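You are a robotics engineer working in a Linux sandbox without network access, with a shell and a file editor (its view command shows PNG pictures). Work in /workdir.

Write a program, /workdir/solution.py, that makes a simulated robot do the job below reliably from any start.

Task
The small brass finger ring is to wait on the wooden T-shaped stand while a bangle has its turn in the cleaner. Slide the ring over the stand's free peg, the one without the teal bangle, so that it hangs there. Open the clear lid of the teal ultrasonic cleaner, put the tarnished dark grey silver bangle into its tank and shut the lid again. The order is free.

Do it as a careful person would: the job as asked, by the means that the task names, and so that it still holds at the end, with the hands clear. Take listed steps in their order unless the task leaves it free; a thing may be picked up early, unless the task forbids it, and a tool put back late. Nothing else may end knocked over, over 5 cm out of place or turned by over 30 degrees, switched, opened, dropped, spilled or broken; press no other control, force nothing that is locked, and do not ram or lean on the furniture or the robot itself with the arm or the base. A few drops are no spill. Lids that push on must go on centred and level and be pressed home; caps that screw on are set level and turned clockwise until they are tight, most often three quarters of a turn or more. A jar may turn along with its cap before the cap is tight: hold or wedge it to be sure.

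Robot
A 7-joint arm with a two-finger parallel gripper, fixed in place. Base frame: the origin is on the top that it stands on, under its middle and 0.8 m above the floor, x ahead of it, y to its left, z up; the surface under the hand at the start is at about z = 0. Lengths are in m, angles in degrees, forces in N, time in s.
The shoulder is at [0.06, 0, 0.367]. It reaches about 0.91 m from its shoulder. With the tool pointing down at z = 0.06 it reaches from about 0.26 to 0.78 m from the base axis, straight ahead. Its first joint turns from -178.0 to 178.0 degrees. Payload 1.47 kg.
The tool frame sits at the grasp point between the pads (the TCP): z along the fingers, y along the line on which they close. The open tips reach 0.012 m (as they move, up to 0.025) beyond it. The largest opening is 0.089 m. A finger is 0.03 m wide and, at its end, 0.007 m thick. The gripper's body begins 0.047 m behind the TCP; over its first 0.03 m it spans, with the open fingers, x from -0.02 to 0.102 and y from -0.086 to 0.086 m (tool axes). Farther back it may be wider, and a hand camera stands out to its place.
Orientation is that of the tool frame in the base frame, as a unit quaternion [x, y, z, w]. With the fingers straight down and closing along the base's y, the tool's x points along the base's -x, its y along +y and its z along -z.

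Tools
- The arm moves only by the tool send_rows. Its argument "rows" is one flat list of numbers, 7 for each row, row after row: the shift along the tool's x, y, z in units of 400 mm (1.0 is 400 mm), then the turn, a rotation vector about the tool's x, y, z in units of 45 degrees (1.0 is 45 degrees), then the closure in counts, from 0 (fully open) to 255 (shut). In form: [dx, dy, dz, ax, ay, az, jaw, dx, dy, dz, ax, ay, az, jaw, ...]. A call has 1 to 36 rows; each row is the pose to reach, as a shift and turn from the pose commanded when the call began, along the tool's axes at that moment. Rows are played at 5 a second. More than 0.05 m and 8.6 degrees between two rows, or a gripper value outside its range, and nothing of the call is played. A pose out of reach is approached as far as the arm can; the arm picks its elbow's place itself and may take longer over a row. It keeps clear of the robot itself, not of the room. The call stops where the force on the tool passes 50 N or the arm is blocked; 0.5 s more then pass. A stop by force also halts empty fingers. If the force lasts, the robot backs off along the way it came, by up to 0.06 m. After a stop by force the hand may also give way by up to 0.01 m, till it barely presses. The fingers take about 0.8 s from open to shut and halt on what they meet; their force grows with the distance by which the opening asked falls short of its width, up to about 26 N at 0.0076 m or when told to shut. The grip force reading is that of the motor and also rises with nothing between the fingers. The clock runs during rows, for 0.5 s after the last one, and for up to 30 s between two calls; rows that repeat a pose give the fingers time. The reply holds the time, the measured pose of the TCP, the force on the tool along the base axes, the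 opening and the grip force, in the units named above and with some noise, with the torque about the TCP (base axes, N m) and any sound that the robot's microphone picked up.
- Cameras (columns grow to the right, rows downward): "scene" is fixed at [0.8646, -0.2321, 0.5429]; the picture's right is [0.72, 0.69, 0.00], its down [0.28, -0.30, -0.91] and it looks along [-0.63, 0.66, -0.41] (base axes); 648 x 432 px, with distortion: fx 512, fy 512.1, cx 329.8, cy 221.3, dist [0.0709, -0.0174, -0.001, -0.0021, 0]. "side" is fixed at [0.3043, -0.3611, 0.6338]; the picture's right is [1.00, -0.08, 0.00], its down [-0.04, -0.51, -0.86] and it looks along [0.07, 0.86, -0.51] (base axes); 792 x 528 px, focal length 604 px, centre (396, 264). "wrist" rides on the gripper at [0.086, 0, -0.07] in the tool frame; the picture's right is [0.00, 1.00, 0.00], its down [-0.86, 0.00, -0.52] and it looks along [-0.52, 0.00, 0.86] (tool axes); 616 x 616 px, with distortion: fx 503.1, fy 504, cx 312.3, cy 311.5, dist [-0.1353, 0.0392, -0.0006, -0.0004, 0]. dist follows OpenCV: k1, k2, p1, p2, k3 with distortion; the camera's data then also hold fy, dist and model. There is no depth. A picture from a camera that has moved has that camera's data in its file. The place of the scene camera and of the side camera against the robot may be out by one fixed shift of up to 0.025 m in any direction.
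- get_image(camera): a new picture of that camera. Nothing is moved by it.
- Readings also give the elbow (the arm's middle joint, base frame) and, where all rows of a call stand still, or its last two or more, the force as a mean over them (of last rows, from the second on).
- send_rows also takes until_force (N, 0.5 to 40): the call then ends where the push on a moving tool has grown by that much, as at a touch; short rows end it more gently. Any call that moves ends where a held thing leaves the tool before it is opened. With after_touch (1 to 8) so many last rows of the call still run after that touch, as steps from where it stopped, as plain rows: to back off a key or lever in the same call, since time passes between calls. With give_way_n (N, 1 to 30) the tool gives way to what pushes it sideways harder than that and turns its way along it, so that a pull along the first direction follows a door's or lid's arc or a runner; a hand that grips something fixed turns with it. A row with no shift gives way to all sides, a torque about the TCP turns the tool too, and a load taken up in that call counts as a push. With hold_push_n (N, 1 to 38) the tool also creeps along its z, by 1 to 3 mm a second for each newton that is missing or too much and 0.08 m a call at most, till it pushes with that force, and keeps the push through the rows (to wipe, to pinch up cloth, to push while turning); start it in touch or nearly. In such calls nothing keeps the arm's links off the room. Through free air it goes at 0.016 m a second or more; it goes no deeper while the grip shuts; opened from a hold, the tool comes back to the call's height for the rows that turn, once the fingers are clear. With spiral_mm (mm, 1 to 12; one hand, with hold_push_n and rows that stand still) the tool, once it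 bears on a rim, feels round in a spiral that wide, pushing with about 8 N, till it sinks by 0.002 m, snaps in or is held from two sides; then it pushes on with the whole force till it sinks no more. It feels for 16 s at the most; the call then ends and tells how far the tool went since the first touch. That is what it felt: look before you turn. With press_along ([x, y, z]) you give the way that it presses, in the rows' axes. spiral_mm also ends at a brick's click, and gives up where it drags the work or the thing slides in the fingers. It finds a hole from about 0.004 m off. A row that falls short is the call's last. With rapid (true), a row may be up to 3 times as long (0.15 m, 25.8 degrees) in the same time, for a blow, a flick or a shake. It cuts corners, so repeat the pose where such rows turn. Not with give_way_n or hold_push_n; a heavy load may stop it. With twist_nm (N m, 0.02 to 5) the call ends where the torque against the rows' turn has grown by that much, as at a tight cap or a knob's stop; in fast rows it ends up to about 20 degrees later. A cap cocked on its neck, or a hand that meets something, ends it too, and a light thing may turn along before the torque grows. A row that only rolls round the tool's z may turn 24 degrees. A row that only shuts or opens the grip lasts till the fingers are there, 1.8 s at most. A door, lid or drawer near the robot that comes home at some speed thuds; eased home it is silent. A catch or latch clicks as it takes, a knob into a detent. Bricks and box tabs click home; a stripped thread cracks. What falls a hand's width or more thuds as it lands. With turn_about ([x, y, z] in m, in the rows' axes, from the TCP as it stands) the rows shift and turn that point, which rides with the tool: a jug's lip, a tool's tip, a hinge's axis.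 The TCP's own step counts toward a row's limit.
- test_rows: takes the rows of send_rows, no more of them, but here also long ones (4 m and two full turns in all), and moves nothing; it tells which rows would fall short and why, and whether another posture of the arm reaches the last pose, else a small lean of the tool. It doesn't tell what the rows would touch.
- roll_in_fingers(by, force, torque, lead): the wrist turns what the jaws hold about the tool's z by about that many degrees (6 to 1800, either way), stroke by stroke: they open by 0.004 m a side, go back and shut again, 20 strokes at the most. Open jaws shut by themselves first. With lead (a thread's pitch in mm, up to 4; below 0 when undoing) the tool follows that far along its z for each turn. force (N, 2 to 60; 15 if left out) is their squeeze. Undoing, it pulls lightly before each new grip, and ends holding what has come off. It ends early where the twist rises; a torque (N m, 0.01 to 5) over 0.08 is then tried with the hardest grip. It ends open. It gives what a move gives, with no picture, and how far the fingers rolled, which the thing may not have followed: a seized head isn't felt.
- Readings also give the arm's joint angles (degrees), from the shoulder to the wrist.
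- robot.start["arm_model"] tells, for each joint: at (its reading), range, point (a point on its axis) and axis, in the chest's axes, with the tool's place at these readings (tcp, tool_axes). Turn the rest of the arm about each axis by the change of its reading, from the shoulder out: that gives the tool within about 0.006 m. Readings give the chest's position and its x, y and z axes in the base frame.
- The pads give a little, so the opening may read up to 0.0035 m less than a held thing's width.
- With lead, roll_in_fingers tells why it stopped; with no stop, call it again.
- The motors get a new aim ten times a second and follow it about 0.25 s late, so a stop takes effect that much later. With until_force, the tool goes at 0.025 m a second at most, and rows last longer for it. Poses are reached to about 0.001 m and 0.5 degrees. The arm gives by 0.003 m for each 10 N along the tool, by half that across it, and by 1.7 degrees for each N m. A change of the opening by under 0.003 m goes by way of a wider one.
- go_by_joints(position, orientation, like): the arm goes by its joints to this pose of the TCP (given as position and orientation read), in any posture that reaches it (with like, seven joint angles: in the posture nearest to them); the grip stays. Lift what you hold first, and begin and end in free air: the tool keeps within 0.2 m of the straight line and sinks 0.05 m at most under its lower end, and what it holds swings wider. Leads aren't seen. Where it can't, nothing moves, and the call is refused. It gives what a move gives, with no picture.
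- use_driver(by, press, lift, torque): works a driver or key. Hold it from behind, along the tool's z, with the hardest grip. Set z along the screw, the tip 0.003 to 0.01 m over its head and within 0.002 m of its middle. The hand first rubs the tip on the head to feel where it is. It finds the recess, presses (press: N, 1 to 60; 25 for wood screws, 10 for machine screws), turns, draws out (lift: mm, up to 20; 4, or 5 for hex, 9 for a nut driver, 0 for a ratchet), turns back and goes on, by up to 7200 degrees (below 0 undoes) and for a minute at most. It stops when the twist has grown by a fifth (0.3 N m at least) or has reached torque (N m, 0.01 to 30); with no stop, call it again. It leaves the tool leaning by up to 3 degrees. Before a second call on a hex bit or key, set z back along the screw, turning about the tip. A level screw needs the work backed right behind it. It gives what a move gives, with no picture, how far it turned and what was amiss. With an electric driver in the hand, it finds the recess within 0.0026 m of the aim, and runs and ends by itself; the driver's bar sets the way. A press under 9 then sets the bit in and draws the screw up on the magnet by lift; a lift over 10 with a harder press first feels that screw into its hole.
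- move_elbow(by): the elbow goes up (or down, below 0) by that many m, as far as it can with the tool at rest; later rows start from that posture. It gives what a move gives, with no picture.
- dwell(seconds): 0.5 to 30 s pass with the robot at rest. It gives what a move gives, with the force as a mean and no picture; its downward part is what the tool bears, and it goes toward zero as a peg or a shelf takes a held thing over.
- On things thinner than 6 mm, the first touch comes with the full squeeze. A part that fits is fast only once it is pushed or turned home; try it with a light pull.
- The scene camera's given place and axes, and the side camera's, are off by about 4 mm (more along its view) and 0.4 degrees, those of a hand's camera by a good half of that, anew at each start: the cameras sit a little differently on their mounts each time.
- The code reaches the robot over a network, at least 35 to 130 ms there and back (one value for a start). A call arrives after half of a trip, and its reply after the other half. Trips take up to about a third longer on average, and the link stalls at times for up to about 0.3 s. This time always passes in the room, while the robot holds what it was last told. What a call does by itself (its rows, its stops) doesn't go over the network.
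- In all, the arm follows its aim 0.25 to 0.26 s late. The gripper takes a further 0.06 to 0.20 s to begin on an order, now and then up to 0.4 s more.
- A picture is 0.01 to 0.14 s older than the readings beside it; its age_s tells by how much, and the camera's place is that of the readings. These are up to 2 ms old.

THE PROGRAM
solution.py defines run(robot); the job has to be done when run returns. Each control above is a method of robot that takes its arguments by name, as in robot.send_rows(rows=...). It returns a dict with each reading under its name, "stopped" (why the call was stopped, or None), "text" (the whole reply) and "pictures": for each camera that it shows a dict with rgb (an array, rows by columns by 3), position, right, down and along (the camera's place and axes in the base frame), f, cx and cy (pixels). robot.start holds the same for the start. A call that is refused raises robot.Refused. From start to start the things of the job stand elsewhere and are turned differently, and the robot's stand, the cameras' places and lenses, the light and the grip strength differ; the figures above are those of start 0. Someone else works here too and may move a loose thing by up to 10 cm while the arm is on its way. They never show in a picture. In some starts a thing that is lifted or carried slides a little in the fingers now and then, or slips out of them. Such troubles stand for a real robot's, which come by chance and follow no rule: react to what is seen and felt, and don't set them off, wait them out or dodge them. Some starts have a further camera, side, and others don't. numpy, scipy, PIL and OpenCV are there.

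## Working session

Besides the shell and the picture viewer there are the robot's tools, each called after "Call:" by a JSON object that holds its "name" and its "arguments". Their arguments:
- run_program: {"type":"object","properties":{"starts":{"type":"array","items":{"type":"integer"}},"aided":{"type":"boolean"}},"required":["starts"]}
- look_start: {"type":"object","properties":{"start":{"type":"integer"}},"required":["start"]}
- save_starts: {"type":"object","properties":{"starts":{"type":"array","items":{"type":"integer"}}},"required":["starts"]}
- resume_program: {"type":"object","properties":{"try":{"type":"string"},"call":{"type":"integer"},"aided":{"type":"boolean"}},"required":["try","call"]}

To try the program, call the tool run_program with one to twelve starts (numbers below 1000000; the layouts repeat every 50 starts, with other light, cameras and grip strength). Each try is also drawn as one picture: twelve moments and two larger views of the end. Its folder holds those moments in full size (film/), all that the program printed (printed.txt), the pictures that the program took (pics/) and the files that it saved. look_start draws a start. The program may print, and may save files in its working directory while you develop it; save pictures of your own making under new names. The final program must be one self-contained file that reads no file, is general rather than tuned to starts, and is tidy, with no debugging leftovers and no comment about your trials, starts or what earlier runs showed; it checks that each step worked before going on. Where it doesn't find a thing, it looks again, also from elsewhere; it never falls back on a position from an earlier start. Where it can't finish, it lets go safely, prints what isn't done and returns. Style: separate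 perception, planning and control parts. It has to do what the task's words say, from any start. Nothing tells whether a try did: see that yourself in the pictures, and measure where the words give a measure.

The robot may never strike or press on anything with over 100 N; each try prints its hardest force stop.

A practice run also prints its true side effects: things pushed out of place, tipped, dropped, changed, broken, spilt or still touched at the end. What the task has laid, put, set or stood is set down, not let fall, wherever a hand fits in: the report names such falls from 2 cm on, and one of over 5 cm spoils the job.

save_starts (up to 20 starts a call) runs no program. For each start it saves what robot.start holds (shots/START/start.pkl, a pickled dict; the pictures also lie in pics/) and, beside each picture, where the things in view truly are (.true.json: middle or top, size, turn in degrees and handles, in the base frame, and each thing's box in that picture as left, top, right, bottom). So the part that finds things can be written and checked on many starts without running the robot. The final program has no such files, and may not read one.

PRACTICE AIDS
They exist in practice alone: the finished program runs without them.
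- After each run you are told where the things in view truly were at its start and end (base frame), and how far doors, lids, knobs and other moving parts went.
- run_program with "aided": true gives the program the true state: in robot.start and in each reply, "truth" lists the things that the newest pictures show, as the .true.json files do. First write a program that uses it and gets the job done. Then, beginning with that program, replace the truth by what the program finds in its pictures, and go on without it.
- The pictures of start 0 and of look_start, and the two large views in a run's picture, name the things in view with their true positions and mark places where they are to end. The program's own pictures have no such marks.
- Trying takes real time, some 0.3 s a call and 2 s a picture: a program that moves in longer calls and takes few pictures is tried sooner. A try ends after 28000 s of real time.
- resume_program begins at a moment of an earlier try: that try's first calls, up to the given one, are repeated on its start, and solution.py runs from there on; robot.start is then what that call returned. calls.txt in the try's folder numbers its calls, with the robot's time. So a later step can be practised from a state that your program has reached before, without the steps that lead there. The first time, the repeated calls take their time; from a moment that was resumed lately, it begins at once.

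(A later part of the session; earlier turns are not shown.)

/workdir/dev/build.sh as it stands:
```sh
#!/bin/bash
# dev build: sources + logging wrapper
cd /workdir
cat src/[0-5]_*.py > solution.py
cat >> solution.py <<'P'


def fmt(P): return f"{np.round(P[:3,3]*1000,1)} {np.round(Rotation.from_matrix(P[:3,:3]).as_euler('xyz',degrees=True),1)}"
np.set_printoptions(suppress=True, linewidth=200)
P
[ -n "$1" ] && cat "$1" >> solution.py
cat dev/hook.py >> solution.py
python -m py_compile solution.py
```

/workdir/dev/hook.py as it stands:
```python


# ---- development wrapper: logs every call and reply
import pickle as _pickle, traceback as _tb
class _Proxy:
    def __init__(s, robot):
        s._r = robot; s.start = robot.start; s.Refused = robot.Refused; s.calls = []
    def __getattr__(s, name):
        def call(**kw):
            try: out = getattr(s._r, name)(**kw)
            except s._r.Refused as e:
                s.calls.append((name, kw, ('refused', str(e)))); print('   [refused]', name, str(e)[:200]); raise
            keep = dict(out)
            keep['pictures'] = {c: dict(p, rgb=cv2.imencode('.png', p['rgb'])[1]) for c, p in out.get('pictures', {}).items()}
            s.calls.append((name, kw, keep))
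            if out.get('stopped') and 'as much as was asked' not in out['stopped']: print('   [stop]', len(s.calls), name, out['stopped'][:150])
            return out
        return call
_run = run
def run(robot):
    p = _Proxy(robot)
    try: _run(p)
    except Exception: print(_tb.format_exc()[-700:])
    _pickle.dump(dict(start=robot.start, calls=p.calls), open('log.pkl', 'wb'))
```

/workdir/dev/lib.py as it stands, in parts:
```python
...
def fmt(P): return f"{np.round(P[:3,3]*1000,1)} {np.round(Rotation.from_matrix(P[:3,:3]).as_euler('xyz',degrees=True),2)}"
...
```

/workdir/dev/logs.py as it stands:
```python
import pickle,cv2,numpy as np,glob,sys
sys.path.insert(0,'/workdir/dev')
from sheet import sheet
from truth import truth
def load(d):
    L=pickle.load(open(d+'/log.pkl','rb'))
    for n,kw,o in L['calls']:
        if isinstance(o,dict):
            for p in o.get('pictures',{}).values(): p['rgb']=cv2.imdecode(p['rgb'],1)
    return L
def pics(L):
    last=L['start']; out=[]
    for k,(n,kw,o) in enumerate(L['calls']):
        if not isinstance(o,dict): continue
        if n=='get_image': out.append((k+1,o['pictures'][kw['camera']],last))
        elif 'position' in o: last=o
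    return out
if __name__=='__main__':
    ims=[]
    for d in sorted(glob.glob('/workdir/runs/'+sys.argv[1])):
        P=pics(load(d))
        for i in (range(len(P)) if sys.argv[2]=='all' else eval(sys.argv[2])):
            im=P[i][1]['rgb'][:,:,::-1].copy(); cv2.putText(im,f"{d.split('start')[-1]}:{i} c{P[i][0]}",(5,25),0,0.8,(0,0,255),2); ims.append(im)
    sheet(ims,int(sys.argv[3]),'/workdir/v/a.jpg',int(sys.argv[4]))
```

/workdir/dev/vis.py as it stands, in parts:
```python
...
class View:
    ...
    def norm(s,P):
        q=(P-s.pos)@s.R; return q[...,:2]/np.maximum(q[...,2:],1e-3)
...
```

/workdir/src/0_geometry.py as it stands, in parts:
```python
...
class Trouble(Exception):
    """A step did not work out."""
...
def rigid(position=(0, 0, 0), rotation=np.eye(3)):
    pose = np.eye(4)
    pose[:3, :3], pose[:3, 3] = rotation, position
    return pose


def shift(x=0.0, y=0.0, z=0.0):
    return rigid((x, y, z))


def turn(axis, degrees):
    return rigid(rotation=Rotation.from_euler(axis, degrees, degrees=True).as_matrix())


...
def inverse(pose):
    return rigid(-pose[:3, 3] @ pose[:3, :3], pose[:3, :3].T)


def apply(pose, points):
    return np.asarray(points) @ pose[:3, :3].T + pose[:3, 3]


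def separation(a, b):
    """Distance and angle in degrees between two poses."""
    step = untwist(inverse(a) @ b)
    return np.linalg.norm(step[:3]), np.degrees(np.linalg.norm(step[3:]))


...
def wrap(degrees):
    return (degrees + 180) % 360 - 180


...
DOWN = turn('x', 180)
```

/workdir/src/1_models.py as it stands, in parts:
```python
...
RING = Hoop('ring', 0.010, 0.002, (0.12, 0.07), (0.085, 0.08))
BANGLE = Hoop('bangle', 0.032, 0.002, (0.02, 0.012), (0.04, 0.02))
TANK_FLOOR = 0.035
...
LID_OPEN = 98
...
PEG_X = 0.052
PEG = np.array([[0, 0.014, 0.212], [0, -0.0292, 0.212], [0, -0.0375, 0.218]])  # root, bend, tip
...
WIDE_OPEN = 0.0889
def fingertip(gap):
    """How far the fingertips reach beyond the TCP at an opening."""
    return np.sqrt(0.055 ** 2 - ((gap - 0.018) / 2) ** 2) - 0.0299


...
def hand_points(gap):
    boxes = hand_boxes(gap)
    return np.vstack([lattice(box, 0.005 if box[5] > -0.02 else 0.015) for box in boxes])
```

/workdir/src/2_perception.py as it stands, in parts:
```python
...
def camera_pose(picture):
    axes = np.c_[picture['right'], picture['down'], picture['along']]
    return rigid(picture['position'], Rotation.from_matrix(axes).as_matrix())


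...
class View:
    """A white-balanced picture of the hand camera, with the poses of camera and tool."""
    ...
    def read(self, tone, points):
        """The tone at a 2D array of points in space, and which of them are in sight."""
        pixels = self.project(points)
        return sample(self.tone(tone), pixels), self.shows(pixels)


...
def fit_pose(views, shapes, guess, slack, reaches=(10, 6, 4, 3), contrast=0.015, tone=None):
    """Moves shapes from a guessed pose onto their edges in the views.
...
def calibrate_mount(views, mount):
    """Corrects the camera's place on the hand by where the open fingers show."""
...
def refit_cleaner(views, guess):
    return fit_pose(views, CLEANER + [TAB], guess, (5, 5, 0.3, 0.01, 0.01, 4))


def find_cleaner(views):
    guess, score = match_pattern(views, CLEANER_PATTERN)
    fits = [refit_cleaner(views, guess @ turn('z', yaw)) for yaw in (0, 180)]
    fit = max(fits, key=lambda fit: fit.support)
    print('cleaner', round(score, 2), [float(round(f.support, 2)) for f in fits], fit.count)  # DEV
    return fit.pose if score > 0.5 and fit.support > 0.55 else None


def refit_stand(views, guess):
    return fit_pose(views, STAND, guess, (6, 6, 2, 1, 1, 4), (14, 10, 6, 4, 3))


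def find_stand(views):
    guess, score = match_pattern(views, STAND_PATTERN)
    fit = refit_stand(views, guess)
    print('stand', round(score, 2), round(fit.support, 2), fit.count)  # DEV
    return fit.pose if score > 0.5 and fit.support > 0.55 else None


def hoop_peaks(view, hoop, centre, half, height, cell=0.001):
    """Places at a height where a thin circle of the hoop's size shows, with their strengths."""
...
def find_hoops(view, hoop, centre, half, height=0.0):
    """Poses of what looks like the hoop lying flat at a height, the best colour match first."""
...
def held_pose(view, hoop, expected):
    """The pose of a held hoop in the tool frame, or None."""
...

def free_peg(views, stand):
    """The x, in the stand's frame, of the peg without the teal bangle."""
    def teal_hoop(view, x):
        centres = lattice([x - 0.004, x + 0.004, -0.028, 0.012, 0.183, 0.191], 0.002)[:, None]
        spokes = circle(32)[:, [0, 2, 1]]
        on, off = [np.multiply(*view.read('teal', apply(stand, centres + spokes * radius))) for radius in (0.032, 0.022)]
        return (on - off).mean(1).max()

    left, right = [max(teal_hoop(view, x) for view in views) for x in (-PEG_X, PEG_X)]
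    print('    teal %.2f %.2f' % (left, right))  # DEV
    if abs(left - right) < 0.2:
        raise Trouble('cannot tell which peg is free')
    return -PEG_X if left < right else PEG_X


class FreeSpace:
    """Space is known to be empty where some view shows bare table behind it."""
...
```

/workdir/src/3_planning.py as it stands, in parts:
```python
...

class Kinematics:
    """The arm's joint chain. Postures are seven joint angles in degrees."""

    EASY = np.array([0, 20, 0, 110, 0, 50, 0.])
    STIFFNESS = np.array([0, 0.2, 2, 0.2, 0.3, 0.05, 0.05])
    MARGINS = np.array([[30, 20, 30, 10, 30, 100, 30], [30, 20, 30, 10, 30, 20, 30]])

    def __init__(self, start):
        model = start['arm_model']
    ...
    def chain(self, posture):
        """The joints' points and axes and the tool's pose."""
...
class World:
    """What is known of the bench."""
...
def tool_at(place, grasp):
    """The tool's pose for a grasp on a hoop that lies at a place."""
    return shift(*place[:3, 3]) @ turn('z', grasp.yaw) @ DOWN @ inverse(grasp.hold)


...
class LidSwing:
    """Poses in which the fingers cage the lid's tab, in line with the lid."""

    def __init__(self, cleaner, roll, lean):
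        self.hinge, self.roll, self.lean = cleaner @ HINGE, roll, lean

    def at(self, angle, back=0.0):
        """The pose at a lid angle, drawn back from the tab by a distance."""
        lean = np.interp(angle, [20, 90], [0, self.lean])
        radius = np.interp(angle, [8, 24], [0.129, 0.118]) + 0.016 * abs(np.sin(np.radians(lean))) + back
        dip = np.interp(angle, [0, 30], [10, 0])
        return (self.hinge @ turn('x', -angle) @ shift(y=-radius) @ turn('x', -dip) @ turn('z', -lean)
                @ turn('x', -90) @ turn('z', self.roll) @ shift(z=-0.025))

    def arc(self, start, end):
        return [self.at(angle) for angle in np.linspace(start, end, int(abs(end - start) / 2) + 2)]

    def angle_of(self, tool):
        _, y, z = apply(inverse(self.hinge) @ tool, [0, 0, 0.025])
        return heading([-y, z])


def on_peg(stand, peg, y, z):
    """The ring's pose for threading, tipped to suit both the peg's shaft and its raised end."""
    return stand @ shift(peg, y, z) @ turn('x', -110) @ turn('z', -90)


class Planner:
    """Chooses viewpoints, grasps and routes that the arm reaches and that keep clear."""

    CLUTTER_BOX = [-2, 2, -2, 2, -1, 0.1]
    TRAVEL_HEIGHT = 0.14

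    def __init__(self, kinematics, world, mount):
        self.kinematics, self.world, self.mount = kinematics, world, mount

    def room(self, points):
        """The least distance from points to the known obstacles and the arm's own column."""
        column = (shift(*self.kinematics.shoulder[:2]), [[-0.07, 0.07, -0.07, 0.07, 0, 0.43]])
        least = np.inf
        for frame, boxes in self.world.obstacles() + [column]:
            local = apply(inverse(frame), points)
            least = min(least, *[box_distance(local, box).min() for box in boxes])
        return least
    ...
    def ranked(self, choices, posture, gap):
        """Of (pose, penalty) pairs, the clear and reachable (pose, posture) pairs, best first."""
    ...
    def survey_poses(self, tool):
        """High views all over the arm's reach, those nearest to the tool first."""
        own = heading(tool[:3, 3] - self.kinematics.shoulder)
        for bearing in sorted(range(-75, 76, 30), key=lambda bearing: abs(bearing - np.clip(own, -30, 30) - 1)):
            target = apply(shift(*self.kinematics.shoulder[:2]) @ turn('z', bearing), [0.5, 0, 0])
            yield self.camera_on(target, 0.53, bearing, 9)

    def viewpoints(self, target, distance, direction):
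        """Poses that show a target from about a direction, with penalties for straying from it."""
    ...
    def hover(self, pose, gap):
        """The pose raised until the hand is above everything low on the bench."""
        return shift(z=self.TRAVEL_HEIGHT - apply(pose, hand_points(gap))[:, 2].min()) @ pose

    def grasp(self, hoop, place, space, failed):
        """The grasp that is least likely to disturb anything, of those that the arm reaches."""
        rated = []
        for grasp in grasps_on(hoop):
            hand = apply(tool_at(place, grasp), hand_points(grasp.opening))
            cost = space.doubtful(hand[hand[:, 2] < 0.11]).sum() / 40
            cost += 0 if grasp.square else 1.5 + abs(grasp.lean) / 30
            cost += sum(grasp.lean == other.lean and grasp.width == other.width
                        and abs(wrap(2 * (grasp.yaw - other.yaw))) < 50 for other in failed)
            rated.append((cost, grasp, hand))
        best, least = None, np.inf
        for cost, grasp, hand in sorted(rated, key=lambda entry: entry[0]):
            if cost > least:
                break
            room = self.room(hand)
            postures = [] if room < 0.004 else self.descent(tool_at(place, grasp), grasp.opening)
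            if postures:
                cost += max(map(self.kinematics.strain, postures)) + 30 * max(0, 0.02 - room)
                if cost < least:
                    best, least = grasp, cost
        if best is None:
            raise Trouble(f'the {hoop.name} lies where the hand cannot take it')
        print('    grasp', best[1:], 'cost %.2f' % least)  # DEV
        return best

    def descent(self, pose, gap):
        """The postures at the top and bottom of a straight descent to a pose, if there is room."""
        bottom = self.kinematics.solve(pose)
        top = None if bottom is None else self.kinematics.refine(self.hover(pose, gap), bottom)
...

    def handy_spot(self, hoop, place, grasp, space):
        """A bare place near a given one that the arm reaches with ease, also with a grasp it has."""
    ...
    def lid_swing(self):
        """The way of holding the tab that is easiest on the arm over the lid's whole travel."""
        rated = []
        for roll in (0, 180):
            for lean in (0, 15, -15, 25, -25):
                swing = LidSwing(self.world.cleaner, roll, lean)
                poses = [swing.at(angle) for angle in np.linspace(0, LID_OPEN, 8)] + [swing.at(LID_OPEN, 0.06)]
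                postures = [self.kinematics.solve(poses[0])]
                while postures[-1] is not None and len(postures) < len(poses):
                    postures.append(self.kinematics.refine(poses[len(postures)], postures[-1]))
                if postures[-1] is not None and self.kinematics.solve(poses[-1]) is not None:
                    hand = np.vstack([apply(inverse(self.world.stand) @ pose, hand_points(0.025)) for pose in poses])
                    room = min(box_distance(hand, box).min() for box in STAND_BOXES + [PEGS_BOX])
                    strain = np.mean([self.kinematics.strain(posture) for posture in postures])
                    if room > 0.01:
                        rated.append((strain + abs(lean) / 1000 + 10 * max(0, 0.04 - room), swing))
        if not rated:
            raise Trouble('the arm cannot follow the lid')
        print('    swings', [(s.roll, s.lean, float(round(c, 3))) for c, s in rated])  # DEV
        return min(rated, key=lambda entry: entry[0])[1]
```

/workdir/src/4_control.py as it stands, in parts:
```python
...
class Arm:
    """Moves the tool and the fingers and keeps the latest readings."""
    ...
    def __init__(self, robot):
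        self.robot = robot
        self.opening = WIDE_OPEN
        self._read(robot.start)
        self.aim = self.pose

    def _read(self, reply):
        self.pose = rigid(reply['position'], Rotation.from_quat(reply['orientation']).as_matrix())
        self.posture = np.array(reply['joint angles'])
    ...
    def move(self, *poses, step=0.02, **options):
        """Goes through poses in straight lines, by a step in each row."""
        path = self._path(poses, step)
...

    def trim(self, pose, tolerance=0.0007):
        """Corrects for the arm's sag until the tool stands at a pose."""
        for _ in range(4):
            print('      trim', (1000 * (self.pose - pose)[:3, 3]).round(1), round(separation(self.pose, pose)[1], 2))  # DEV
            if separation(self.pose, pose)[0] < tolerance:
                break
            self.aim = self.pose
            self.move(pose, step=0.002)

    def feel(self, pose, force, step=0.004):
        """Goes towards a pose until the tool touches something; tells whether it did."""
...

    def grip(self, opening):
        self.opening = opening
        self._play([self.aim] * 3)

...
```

View /workdir/v/a.jpg

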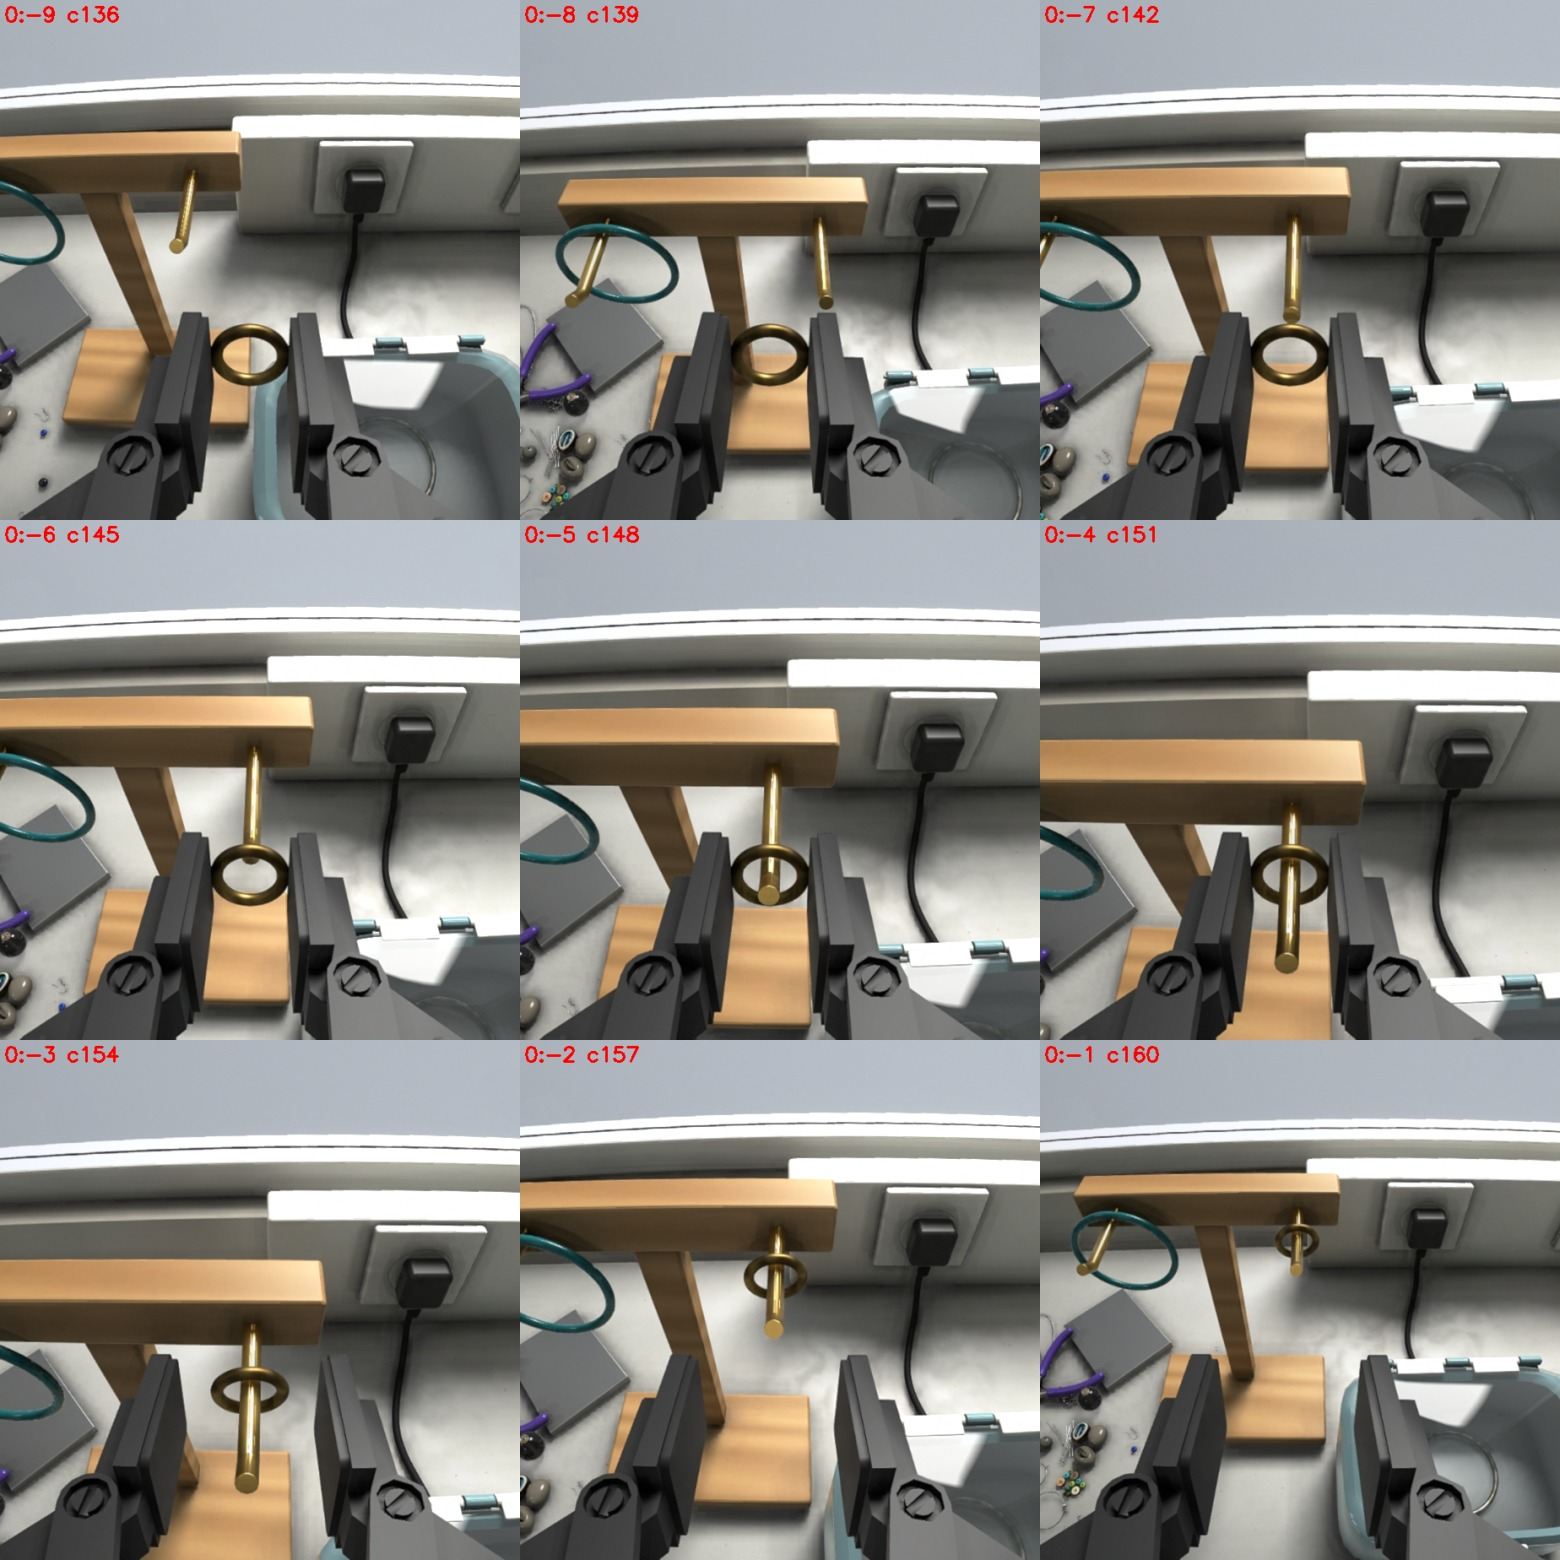

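```bash
cd /workdir && cat > src/5_task.py <<'E'


# ---------------------------------------------------------------------------------- task

class Job:
    """The steps of the job. A step raises Trouble where it cannot go on."""

    def __init__(self, robot):
        self.robot, self.arm, self.world = robot, Arm(robot), World()
        self.kinematics = Kinematics(robot.start)
        self.mount = inverse(self.arm.pose) @ camera_pose(robot.start['pictures']['wrist'])
        self.planner = Planner(self.kinematics, self.world, self.mount)
        self.held = None
        self.failed_grasps = []

    # Getting about and looking

    def look(self):
        picture = self.arm.picture()
        return View(picture, self.arm.pose, self.mount, self.arm.gap)

    def travel(self, options):
        """Goes to the first of the (pose, posture) options that has a clear route."""
        self.arm.back_out()
        for pose, posture in options:
            route = self.planner.route(self.arm.posture, posture, round(self.arm.gap, 3))
            if route is None:
                continue
            print('    travel', fmt(pose), posture.round(), 'legs', len(route))  # DEV
            try:
                for via in route[:-1]:
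                    self.arm.swing(self.kinematics.chain(via)[2], via)
                return self.arm.swing(pose, posture)
            except self.robot.Refused:
                continue
        raise Trouble('there is no clear way to where the hand has to go')

    def go_to(self, *choices):
        self.travel(self.planner.ranked(choices, self.arm.posture, round(self.arm.gap, 3)))

    def go_above(self, pose, gap):
        self.travel([(self.planner.hover(pose, gap), posture) for posture in self.planner.descent(pose, gap)[:1]])

    def free_hand(self):
        """Leaves any tight place and, unless they hold something, opens the fingers out of the camera's way."""
        self.arm.back_out()
        if self.held is None and self.arm.opening < WIDE_OPEN:
            self.arm.grip(WIDE_OPEN)

    def look_at(self, target, distance, direction=(0, 0, 1)):
        self.free_hand()
        self.go_to(*self.planner.viewpoints(target, distance, direction))
        return self.look()

    def survey(self):
        """Yields one high view of the bench after another."""
        for pose in self.planner.survey_poses(self.arm.pose):
            self.free_hand()
            if self.guarded(self.go_to, (pose, 0)) is not False:
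                yield self.look()

    def calibrate(self):
        for view in self.survey():
            mount, support = calibrate_mount([view], self.mount)
            print('mount', fmt(inverse(self.mount) @ mount), support)  # DEV
            if support > 0.55:
                self.mount = self.planner.mount = mount
                return
        raise Trouble('the fingers do not show in the hand camera')

    def find_fixtures(self):
        """Looks over the bench until cleaner and stand are found, noting hoops on the way."""
        views = []
        for view in self.survey():
            views.append(view)
            for hoop, sightings in self.world.sightings.items():
                sightings += find_hoops(view, hoop, view.pose[:2, 3], 0.45)
            if len(views) > 1:
                cleaner, stand = find_cleaner(views), find_stand(views)
                if cleaner is not None and stand is not None:
                    self.world.cleaner, self.world.stand = cleaner, stand
                    return
        raise Trouble('the cleaner or the stand is not in sight')

    def look_at_cleaner(self, slant=0.3):
        """A near view of the cleaner, by which its pose is brought up to date."""
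        for _ in range(2):
            cleaner = self.world.cleaner
            view = self.look_at(apply(cleaner, [0, -0.1 * slant, 0.08]), 0.26, cleaner[:3, :3] @ [0, -slant, 1])
            fit = refit_cleaner([view], cleaner)
            print('  cleaner', fmt(fit.pose), 'support %.2f' % fit.support, fit.count)  # DEV
            if fit.support > 0.55:
                self.world.cleaner = fit.pose
                return view
            self.find_fixtures()
        raise Trouble('the cleaner does not show clearly')

    def look_at_stand(self):
        """A view of both pegs from the front, by which the stand's pose is brought up to date."""
        for _ in range(2):
            self.free_hand()
            self.go_to((on_peg(self.world.stand, 0, -0.14, 0.27), 0))
            view = self.look()
            fit = refit_stand([view], self.world.stand)
            print('  stand', fmt(fit.pose), 'support %.2f' % fit.support, fit.count)  # DEV
            if fit.support > 0.55:
                self.world.stand = fit.pose
                return view
            self.find_fixtures()
        raise Trouble('the stand does not show clearly')

    # Taking and setting down

    def locate(self, hoop):
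        """The hoop's place, confirmed from close by, and the free space round it."""
        def leads():
            yield from self.world.sightings[hoop][:3]
            for view in self.survey():
                yield from find_hoops(view, hoop, view.pose[:2, 3], 0.45)

        for lead in leads():
            above = self.look_at(lead[:3, 3], 0.3)
            for place in find_hoops(above, hoop, lead[:2, 3], 0.2)[:1]:
                aside = self.look_at(place[:3, 3], 0.3, self.world.cleaner[:3, :3] @ [0, -0.5, 1])
                print('    views apart %.0f' % np.degrees(np.arccos(above.pose[:3, 2] @ aside.pose[:3, 2] * 0.9999)))  # DEV
                self.world.sightings[hoop] = [place]
                return place, FreeSpace([above, aside], hoop, place)
        raise Trouble(f'the {hoop.name} is not in sight')

    def grasp(self, hoop, place, grasp):
        """Comes down on the hoop, looking again on the way, closes on it and lifts it."""
        arm = self.arm
        self.go_above(tool_at(place, grasp), grasp.opening)
        arm.grip(grasp.opening)
        arm.mark()
        for height in (0.05, 0.01):
            if arm.feel(shift(z=height) @ tool_at(place, grasp), 5):
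                raise Trouble(f'the hand met something above the {hoop.name}')
            seen = find_hoops(self.look(), hoop, place[:2, 3], 0.07)
            if not seen or separation(seen[0], place)[0] > 0.01:
                raise Trouble(f'the {hoop.name} is no longer where it was seen')
            place = seen[0]
        pose = tool_at(place, grasp)
        arm.trim(shift(z=0.01) @ pose)
        arm.mark()
        arm.feel(shift(z=-0.008) @ pose, 3, step=0.002)
        growth = fingertip(grasp.width) - fingertip(grasp.opening)
        print('    touch', (1000 * (arm.pose - pose)[:3, 3]).round(1), 'growth %.4f' % growth)  # DEV
        if abs(arm.pose[2, 3] + growth - pose[2, 3]) > 0.003:
            raise Trouble(f'the fingertips did not land on the table beside the {hoop.name}')
        if growth > 0.0015:
            arm.move(shift(z=growth - 0.0012) @ arm.pose)
        arm.grip(max(grasp.width - 0.0095, 0))
        print('    gripped', arm.gap, (1000 * (arm.pose - pose)[:3, 3]).round(1))  # DEV
        if not self.holds(grasp):
            arm.grip(grasp.opening)
            raise Trouble(f'the fingers missed the {hoop.name}')
        self.held = hoop, grasp
        arm.back_out()
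        self.check_hold()

    def holds(self, grasp):
        return abs(self.arm.gap - grasp.width) < 0.0025

    def check_hold(self):
        """Notes a hoop that has left the fingers as lying under them."""
        if self.held is not None and not self.holds(self.held[1]):
            hoop, self.held = self.held[0], None
            self.world.sightings[hoop] = [shift(*self.arm.pose[:2, 3])]
            raise Trouble(f'the {hoop.name} slipped out of the fingers')

    def set_down(self, place):
        hoop, grasp = self.held
        pose = tool_at(place, grasp)
        self.go_above(pose, grasp.opening)
        self.arm.mark()
        self.arm.feel(shift(z=-0.008) @ pose, 3)
        self.arm.grip(grasp.opening)
        self.held = None
        self.world.sightings[hoop] = [place]
        self.arm.back_out()

    def pick(self, hoop):
        """Ends with the hoop held level across its middle; an awkward one is first moved nearer."""
        for _ in range(3):
            if self.held is not None:
                return
            place, space = self.locate(hoop)
            grasp = self.planner.grasp(hoop, place, space, self.failed_grasps)
            self.failed_grasps.append((place, grasp))
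            self.grasp(hoop, place, grasp)
            self.failed_grasps.pop()
            if not grasp.square:
                self.set_down(self.planner.handy_spot(hoop, place, grasp, space))
        raise Trouble(f'the {hoop.name} cannot be taken level')

    def measure_hold(self, view):
        self.check_hold()
        hoop, grasp = self.held
        hold = held_pose(view, hoop, grasp.hold)
        if hold is None:
            raise Trouble(f'the {hoop.name} does not show between the fingers')
        return hold

    # The lid

    def swing_lid(self, end):
        """Cages the lid's tab between the fingers and leads it to an angle."""
        arm, world = self.arm, self.world
        swing, start = self.planner.lid_swing(), world.lid
        self.free_hand()
        arm.grip(swing.OPENING)
        self.go_to((swing.clear_of(start), 0))
        arm.mark()
        arm.move(swing.at(start, 0.04))
        arm.trim(swing.at(start, 0.04))
        arm.mark()
        if arm.feel(swing.at(start), 6):
            raise Trouble('the fingers met something beside the tab')
        arm.trim(swing.at(start))
        arm.grip(swing.CAGE)
        try:
            arm.move(*swing.arc(start, end))
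        finally:
            world.lid = swing.angle_of(arm.pose)
            print('    lid at %.1f' % world.lid, arm.posture, (1000 * (arm.pose - arm.aim)[:3, 3]).round(1))  # DEV
            arm.trail = [swing.clear_of(world.lid), swing.at(world.lid, 0.04)]
            arm.grip(swing.OPENING)
        arm.move(arm.trail[-1], step=0.01)  # DEV
        self.look()  # DEV

    def open_lid(self):
        self.look_at_cleaner()
        self.swing_lid(LID_OPEN)

    def shut_lid(self):
        self.swing_lid(0)

    def lid_is_shut(self):
        shut = lid_is_shut(self.look_at_cleaner(), self.world.cleaner)
        if shut:
            self.world.lid = 0.0
        return shut

    def lid_is_open(self):
        return not self.lid_is_shut() and self.world.lid > LID_OPEN - 6

    # The bangle

    def load_bangle(self):
        arm = self.arm
        self.pick(BANGLE)
        hold = self.measure_hold(self.look())
        floor = self.world.cleaner @ shift(z=TANK_FLOOR + BANGLE.wire) @ turn('z', -90) @ DOWN
        pose = floor @ shift(*-hold[:3, 3])
        above = shift(z=0.1) @ pose
        self.go_to((above @ shift(0.08), 0))
        arm.mark()
        arm.move(above)
        self.measure_hold(self.look())
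        arm.trim(above)
        arm.mark()
        arm.feel(shift(z=-0.008) @ pose, 4)
        print('    tank touch', (1000 * (arm.pose - pose)[:3, 3]).round(1))  # DEV
        self.check_hold()
        if arm.pose[2, 3] - pose[2, 3] > 0.012:
            raise Trouble('the bangle did not reach the floor of the tank')
        arm.grip(0.076)
        self.held = None

    def bangle_is_loaded(self):
        return bangle_in_tank(self.look_at_cleaner(slant=0), self.world.cleaner)

    # The ring

    def hang_ring(self):
        arm, world = self.arm, self.world
        self.pick(RING)
        view = self.look_at_stand()
        peg, hold = free_peg([view], world.stand), self.measure_hold(view)
        arm.mark()
        views = []
        for x, y, z in ((0.03, -0.09, 0.23), (-0.02, -0.075, 0.245), (0, -0.055, 0.224)):
            arm.move(on_peg(world.stand, peg + x, y, z) @ inverse(hold), step=0.01)
            views.append(self.look())
        fit = refit_stand(views, world.stand)
        print('  stand', fmt(fit.pose), 'tip', (apply(fit.pose, PEG[2] + [peg, 0, 0]) * 1000).round(1), 'support %.2f' % fit.support, fit.count)  # DEV
        if fit.support < 0.55:
            raise Trouble('the stand is no longer where it was seen')
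        world.stand, hold = fit.pose, self.measure_hold(views[-1])
        for y, z in THREADING:
            pose = on_peg(world.stand, peg, y, z) @ inverse(hold)
            arm.mark()
            arm.move(pose, step=0.002)
            arm.trim(pose, 0.0012)
        view = self.look()
        fit = refit_stand([view], world.stand)
        ring = (inverse(fit.pose) @ view.tool @ self.measure_hold(view))[:3, 3] - [peg, 0, PEG[0, 2]]
        print('  ring on peg', (ring * 1000).round(1), 'support %.2f' % fit.support, fit.count)  # DEV
        if fit.support < 0.4 or np.hypot(ring[0], ring[2]) > RING.radius - RING.wire or ring[1] < PEG[1, 1]:
            raise Trouble('the ring has not gone over the peg')
        arm.grip(0.04)
        self.held = None

    def ring_hangs(self):
        view = self.look_at_stand()
        return ring_on_peg(view, self.world.stand, free_peg([view], self.world.stand))

    # The whole job

    def guarded(self, step, *arguments):
        """Gives a step's result, or False after reporting its trouble."""
        try:
            return step(*arguments)
        except (Trouble, self.robot.Refused) as trouble:
            print(f'{step.__name__}: {trouble}')
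            return False

    def achieve(self, action, check, tries):
        """Repeats an action until its check confirms the result; if it never does, lets go."""
        print('==', action.__name__)  # DEV
        for _ in range(tries):
            self.guarded(action)
            self.guarded(self.check_hold)
            if self.held is None and self.guarded(check):
                return True
        if self.held is not None:
            self.guarded(self.set_down, self.world.sightings[self.held[0]][0])
        return False

    def get_bearings(self):
        self.calibrate()
        self.find_fixtures()

    def knows_bench(self):
        return self.world.cleaner is not None

    def perform(self):
        """Does the job and gives what is left undone."""
        ready = self.achieve(self.get_bearings, self.knows_bench, 2)
        opened = ready and self.achieve(self.open_lid, self.lid_is_open, 3)
        loaded = opened and self.achieve(self.load_bangle, self.bangle_is_loaded, 8)
        shut = self.world.lid == 0 or self.achieve(self.shut_lid, self.lid_is_shut, 3)
        hung = ready and self.held is None and self.achieve(self.hang_ring, self.ring_hangs, 8)
        self.guarded(self.free_hand)
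        results = {'putting the bangle into the tank': loaded, 'shutting the lid': shut, 'hanging the ring': hung}
        return [part for part, done in results.items() if not done]


def run(robot):
    undone = Job(robot).perform()
    print('Not done: ' + ', '.join(undone) if undone else 'The job is done.')
E
python - <<'E'
p='/workdir/src/4_control.py'; s=open(p).read()
s=s.replace("""        self.aim = self.pose

    def _read""","""        self.aim = self.pose
        self.trail = []

    def _read""")
s=s.replace("def trim(self, pose, tolerance=0.0007):","def trim(self, pose, tolerance=0.001):")
s=s.replace('''    def grip(self, opening):''','''    def mark(self):
        """Notes the present pose as part of the way back out of a tight place."""
        self.trail.append(self.aim)

    def back_out(self):
        while self.trail:
            self.move(self.trail[-1], step=np.clip(separation(self.aim, self.trail[-1])[0] / 5, 0.003, 0.02))
            self.trail.pop()

    def grip(self, opening):''')
open(p,'w').write(s)
p='/workdir/src/3_planning.py'; s=open(p).read()
s=s.replace('''    """Poses in which the fingers cage the lid's tab, in line with the lid."""
''','''    """Poses in which the fingers cage the lid's tab, in line with the lid."""

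    OPENING, CAGE = 0.024, 0.012
''')
s=s.replace('''    def arc(self, start, end):''','''    def clear_of(self, angle):
        """A pose in free air before the tab."""
        pose = self.at(angle, 0.06)
        return shift(z=max(0, TRAVEL_HEIGHT - apply(pose, hand_points(self.OPENING))[:, 2].min())) @ pose

    def arc(self, start, end):''')
s=s.replace("    TRAVEL_HEIGHT = 0.14\n","").replace("self.TRAVEL_HEIGHT","TRAVEL_HEIGHT")
s=s.replace("class Kinematics:","TRAVEL_HEIGHT = 0.14\nTHREADING = [(-0.046, 0.2215), (-0.0375, 0.218), (-0.0292, 0.213), (-0.01, 0.212), (-0.01, 0.2095)]  # y and z on the stand\n\n\nclass Kinematics:",1)
s=s.replace('''            cost += sum(grasp.lean == other.lean and grasp.width == other.width
                        and abs(wrap(2 * (grasp.yaw - other.yaw))) < 50 for other in failed)
''','''            cost += sum(grasp.width == other.width and abs(wrap(2 * (grasp.yaw - other.yaw))) < 50
                        for spot, other in failed if separation(spot, place)[0] < 0.005)
''')
s=s.replace("hand_points(0.025)) for pose in poses","hand_points(swing.OPENING)) for pose in poses")
open(p,'w').write(s)
p='/workdir/src/2_perception.py'; s=open(p).read()
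s=s.replace('''def free_peg(views, stand):''','''def bangle_in_tank(view, cleaner):
    floor = apply(cleaner, [0, 0, TANK_FLOOR + BANGLE.wire])
    peaks = hoop_peaks(view, BANGLE, floor, 0.08, floor[2])
    print('    tank', [(float(round(s, 2)), (1000 * (p - floor)).round()) for s, p in peaks])  # DEV
    return any(strength > 0.15 and np.linalg.norm(point - floor) < 0.045 for strength, point in peaks)


def ring_on_peg(view, stand, peg):
    """Whether the ring shows hanging somewhere along a peg."""
    height = PEG[0, 2] + 0.003 + RING.wire - RING.radius
    fits = [fit_pose([view], [RING], stand @ shift(peg, y, height) @ turn('x', 90), (1, 0.5, 2, 8, 15, 0.01), (4, 3), 0.04, 'any')
            for y in np.arange(PEG[1, 1], PEG[0, 1], 0.003)]
    fit = max(fits, key=lambda fit: fit.support)
    print('    hanging', fmt(inverse(stand) @ fit.pose), 'support %.2f' % fit.support, fit.count)  # DEV
    return fit.support > 0.55


def free_peg(views, stand):''')
open(p,'w').write(s)
E
dev/build.sh; cat > dev/t5.py <<'E'
exec(open('/workdir/dev/lib.py').read())
V=views('runs/012_start0')
st=rigid([0.3892,0.4409,0.0014],Rotation.from_euler('xyz',[0.1,1.6,0.3],degrees=True).as_matrix())
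for i in (-10,-9,-8,-7,-2,-1):
    f=refit_stand([V[i]],st); print(i,ring_on_peg(V[i],f.pose,PEG_X))
E
python dev/t5.py
```

```text
    hanging [ 51.2  13.6 207. ] [96.77  0.1  -1.61] support 0.27 96
-10 False
    hanging [ 52.5   0.1 206.9] [89.37 -0.02 -3.77] support 0.22 96
-9 False
    hanging [ 51.8  -1.4 207. ] [94.02  0.15 -4.4 ] support 0.31 96
-8 False
    hanging [ 52.5  13.  207. ] [93.76 -0.1   3.02] support 0.21 96
-7 False
    hanging [ 51.6  -6.6 207. ] [90.13 -0.    1.96] support 0.79 96
-2 True
    hanging [ 51.8  -6.1 206.9] [89.95  0.    4.01] support 0.78 96
-1 True
```

```bash
cd /workdir && cat >> dev/hook.py <<'E'
import builtins as _b, io as _io, time as _time
_f = open('dev.txt', 'w')
def print(*a):
    s = _io.StringIO(); _b.print(*a, file=s); s = s.getvalue()
    _f.write(s); _f.flush()
    if not s.startswith((' ', '==', 'mount', 'cleaner ', 'stand ')): _b.print(s, end='')
E
dev/build.sh
```

```text
(no output)
```

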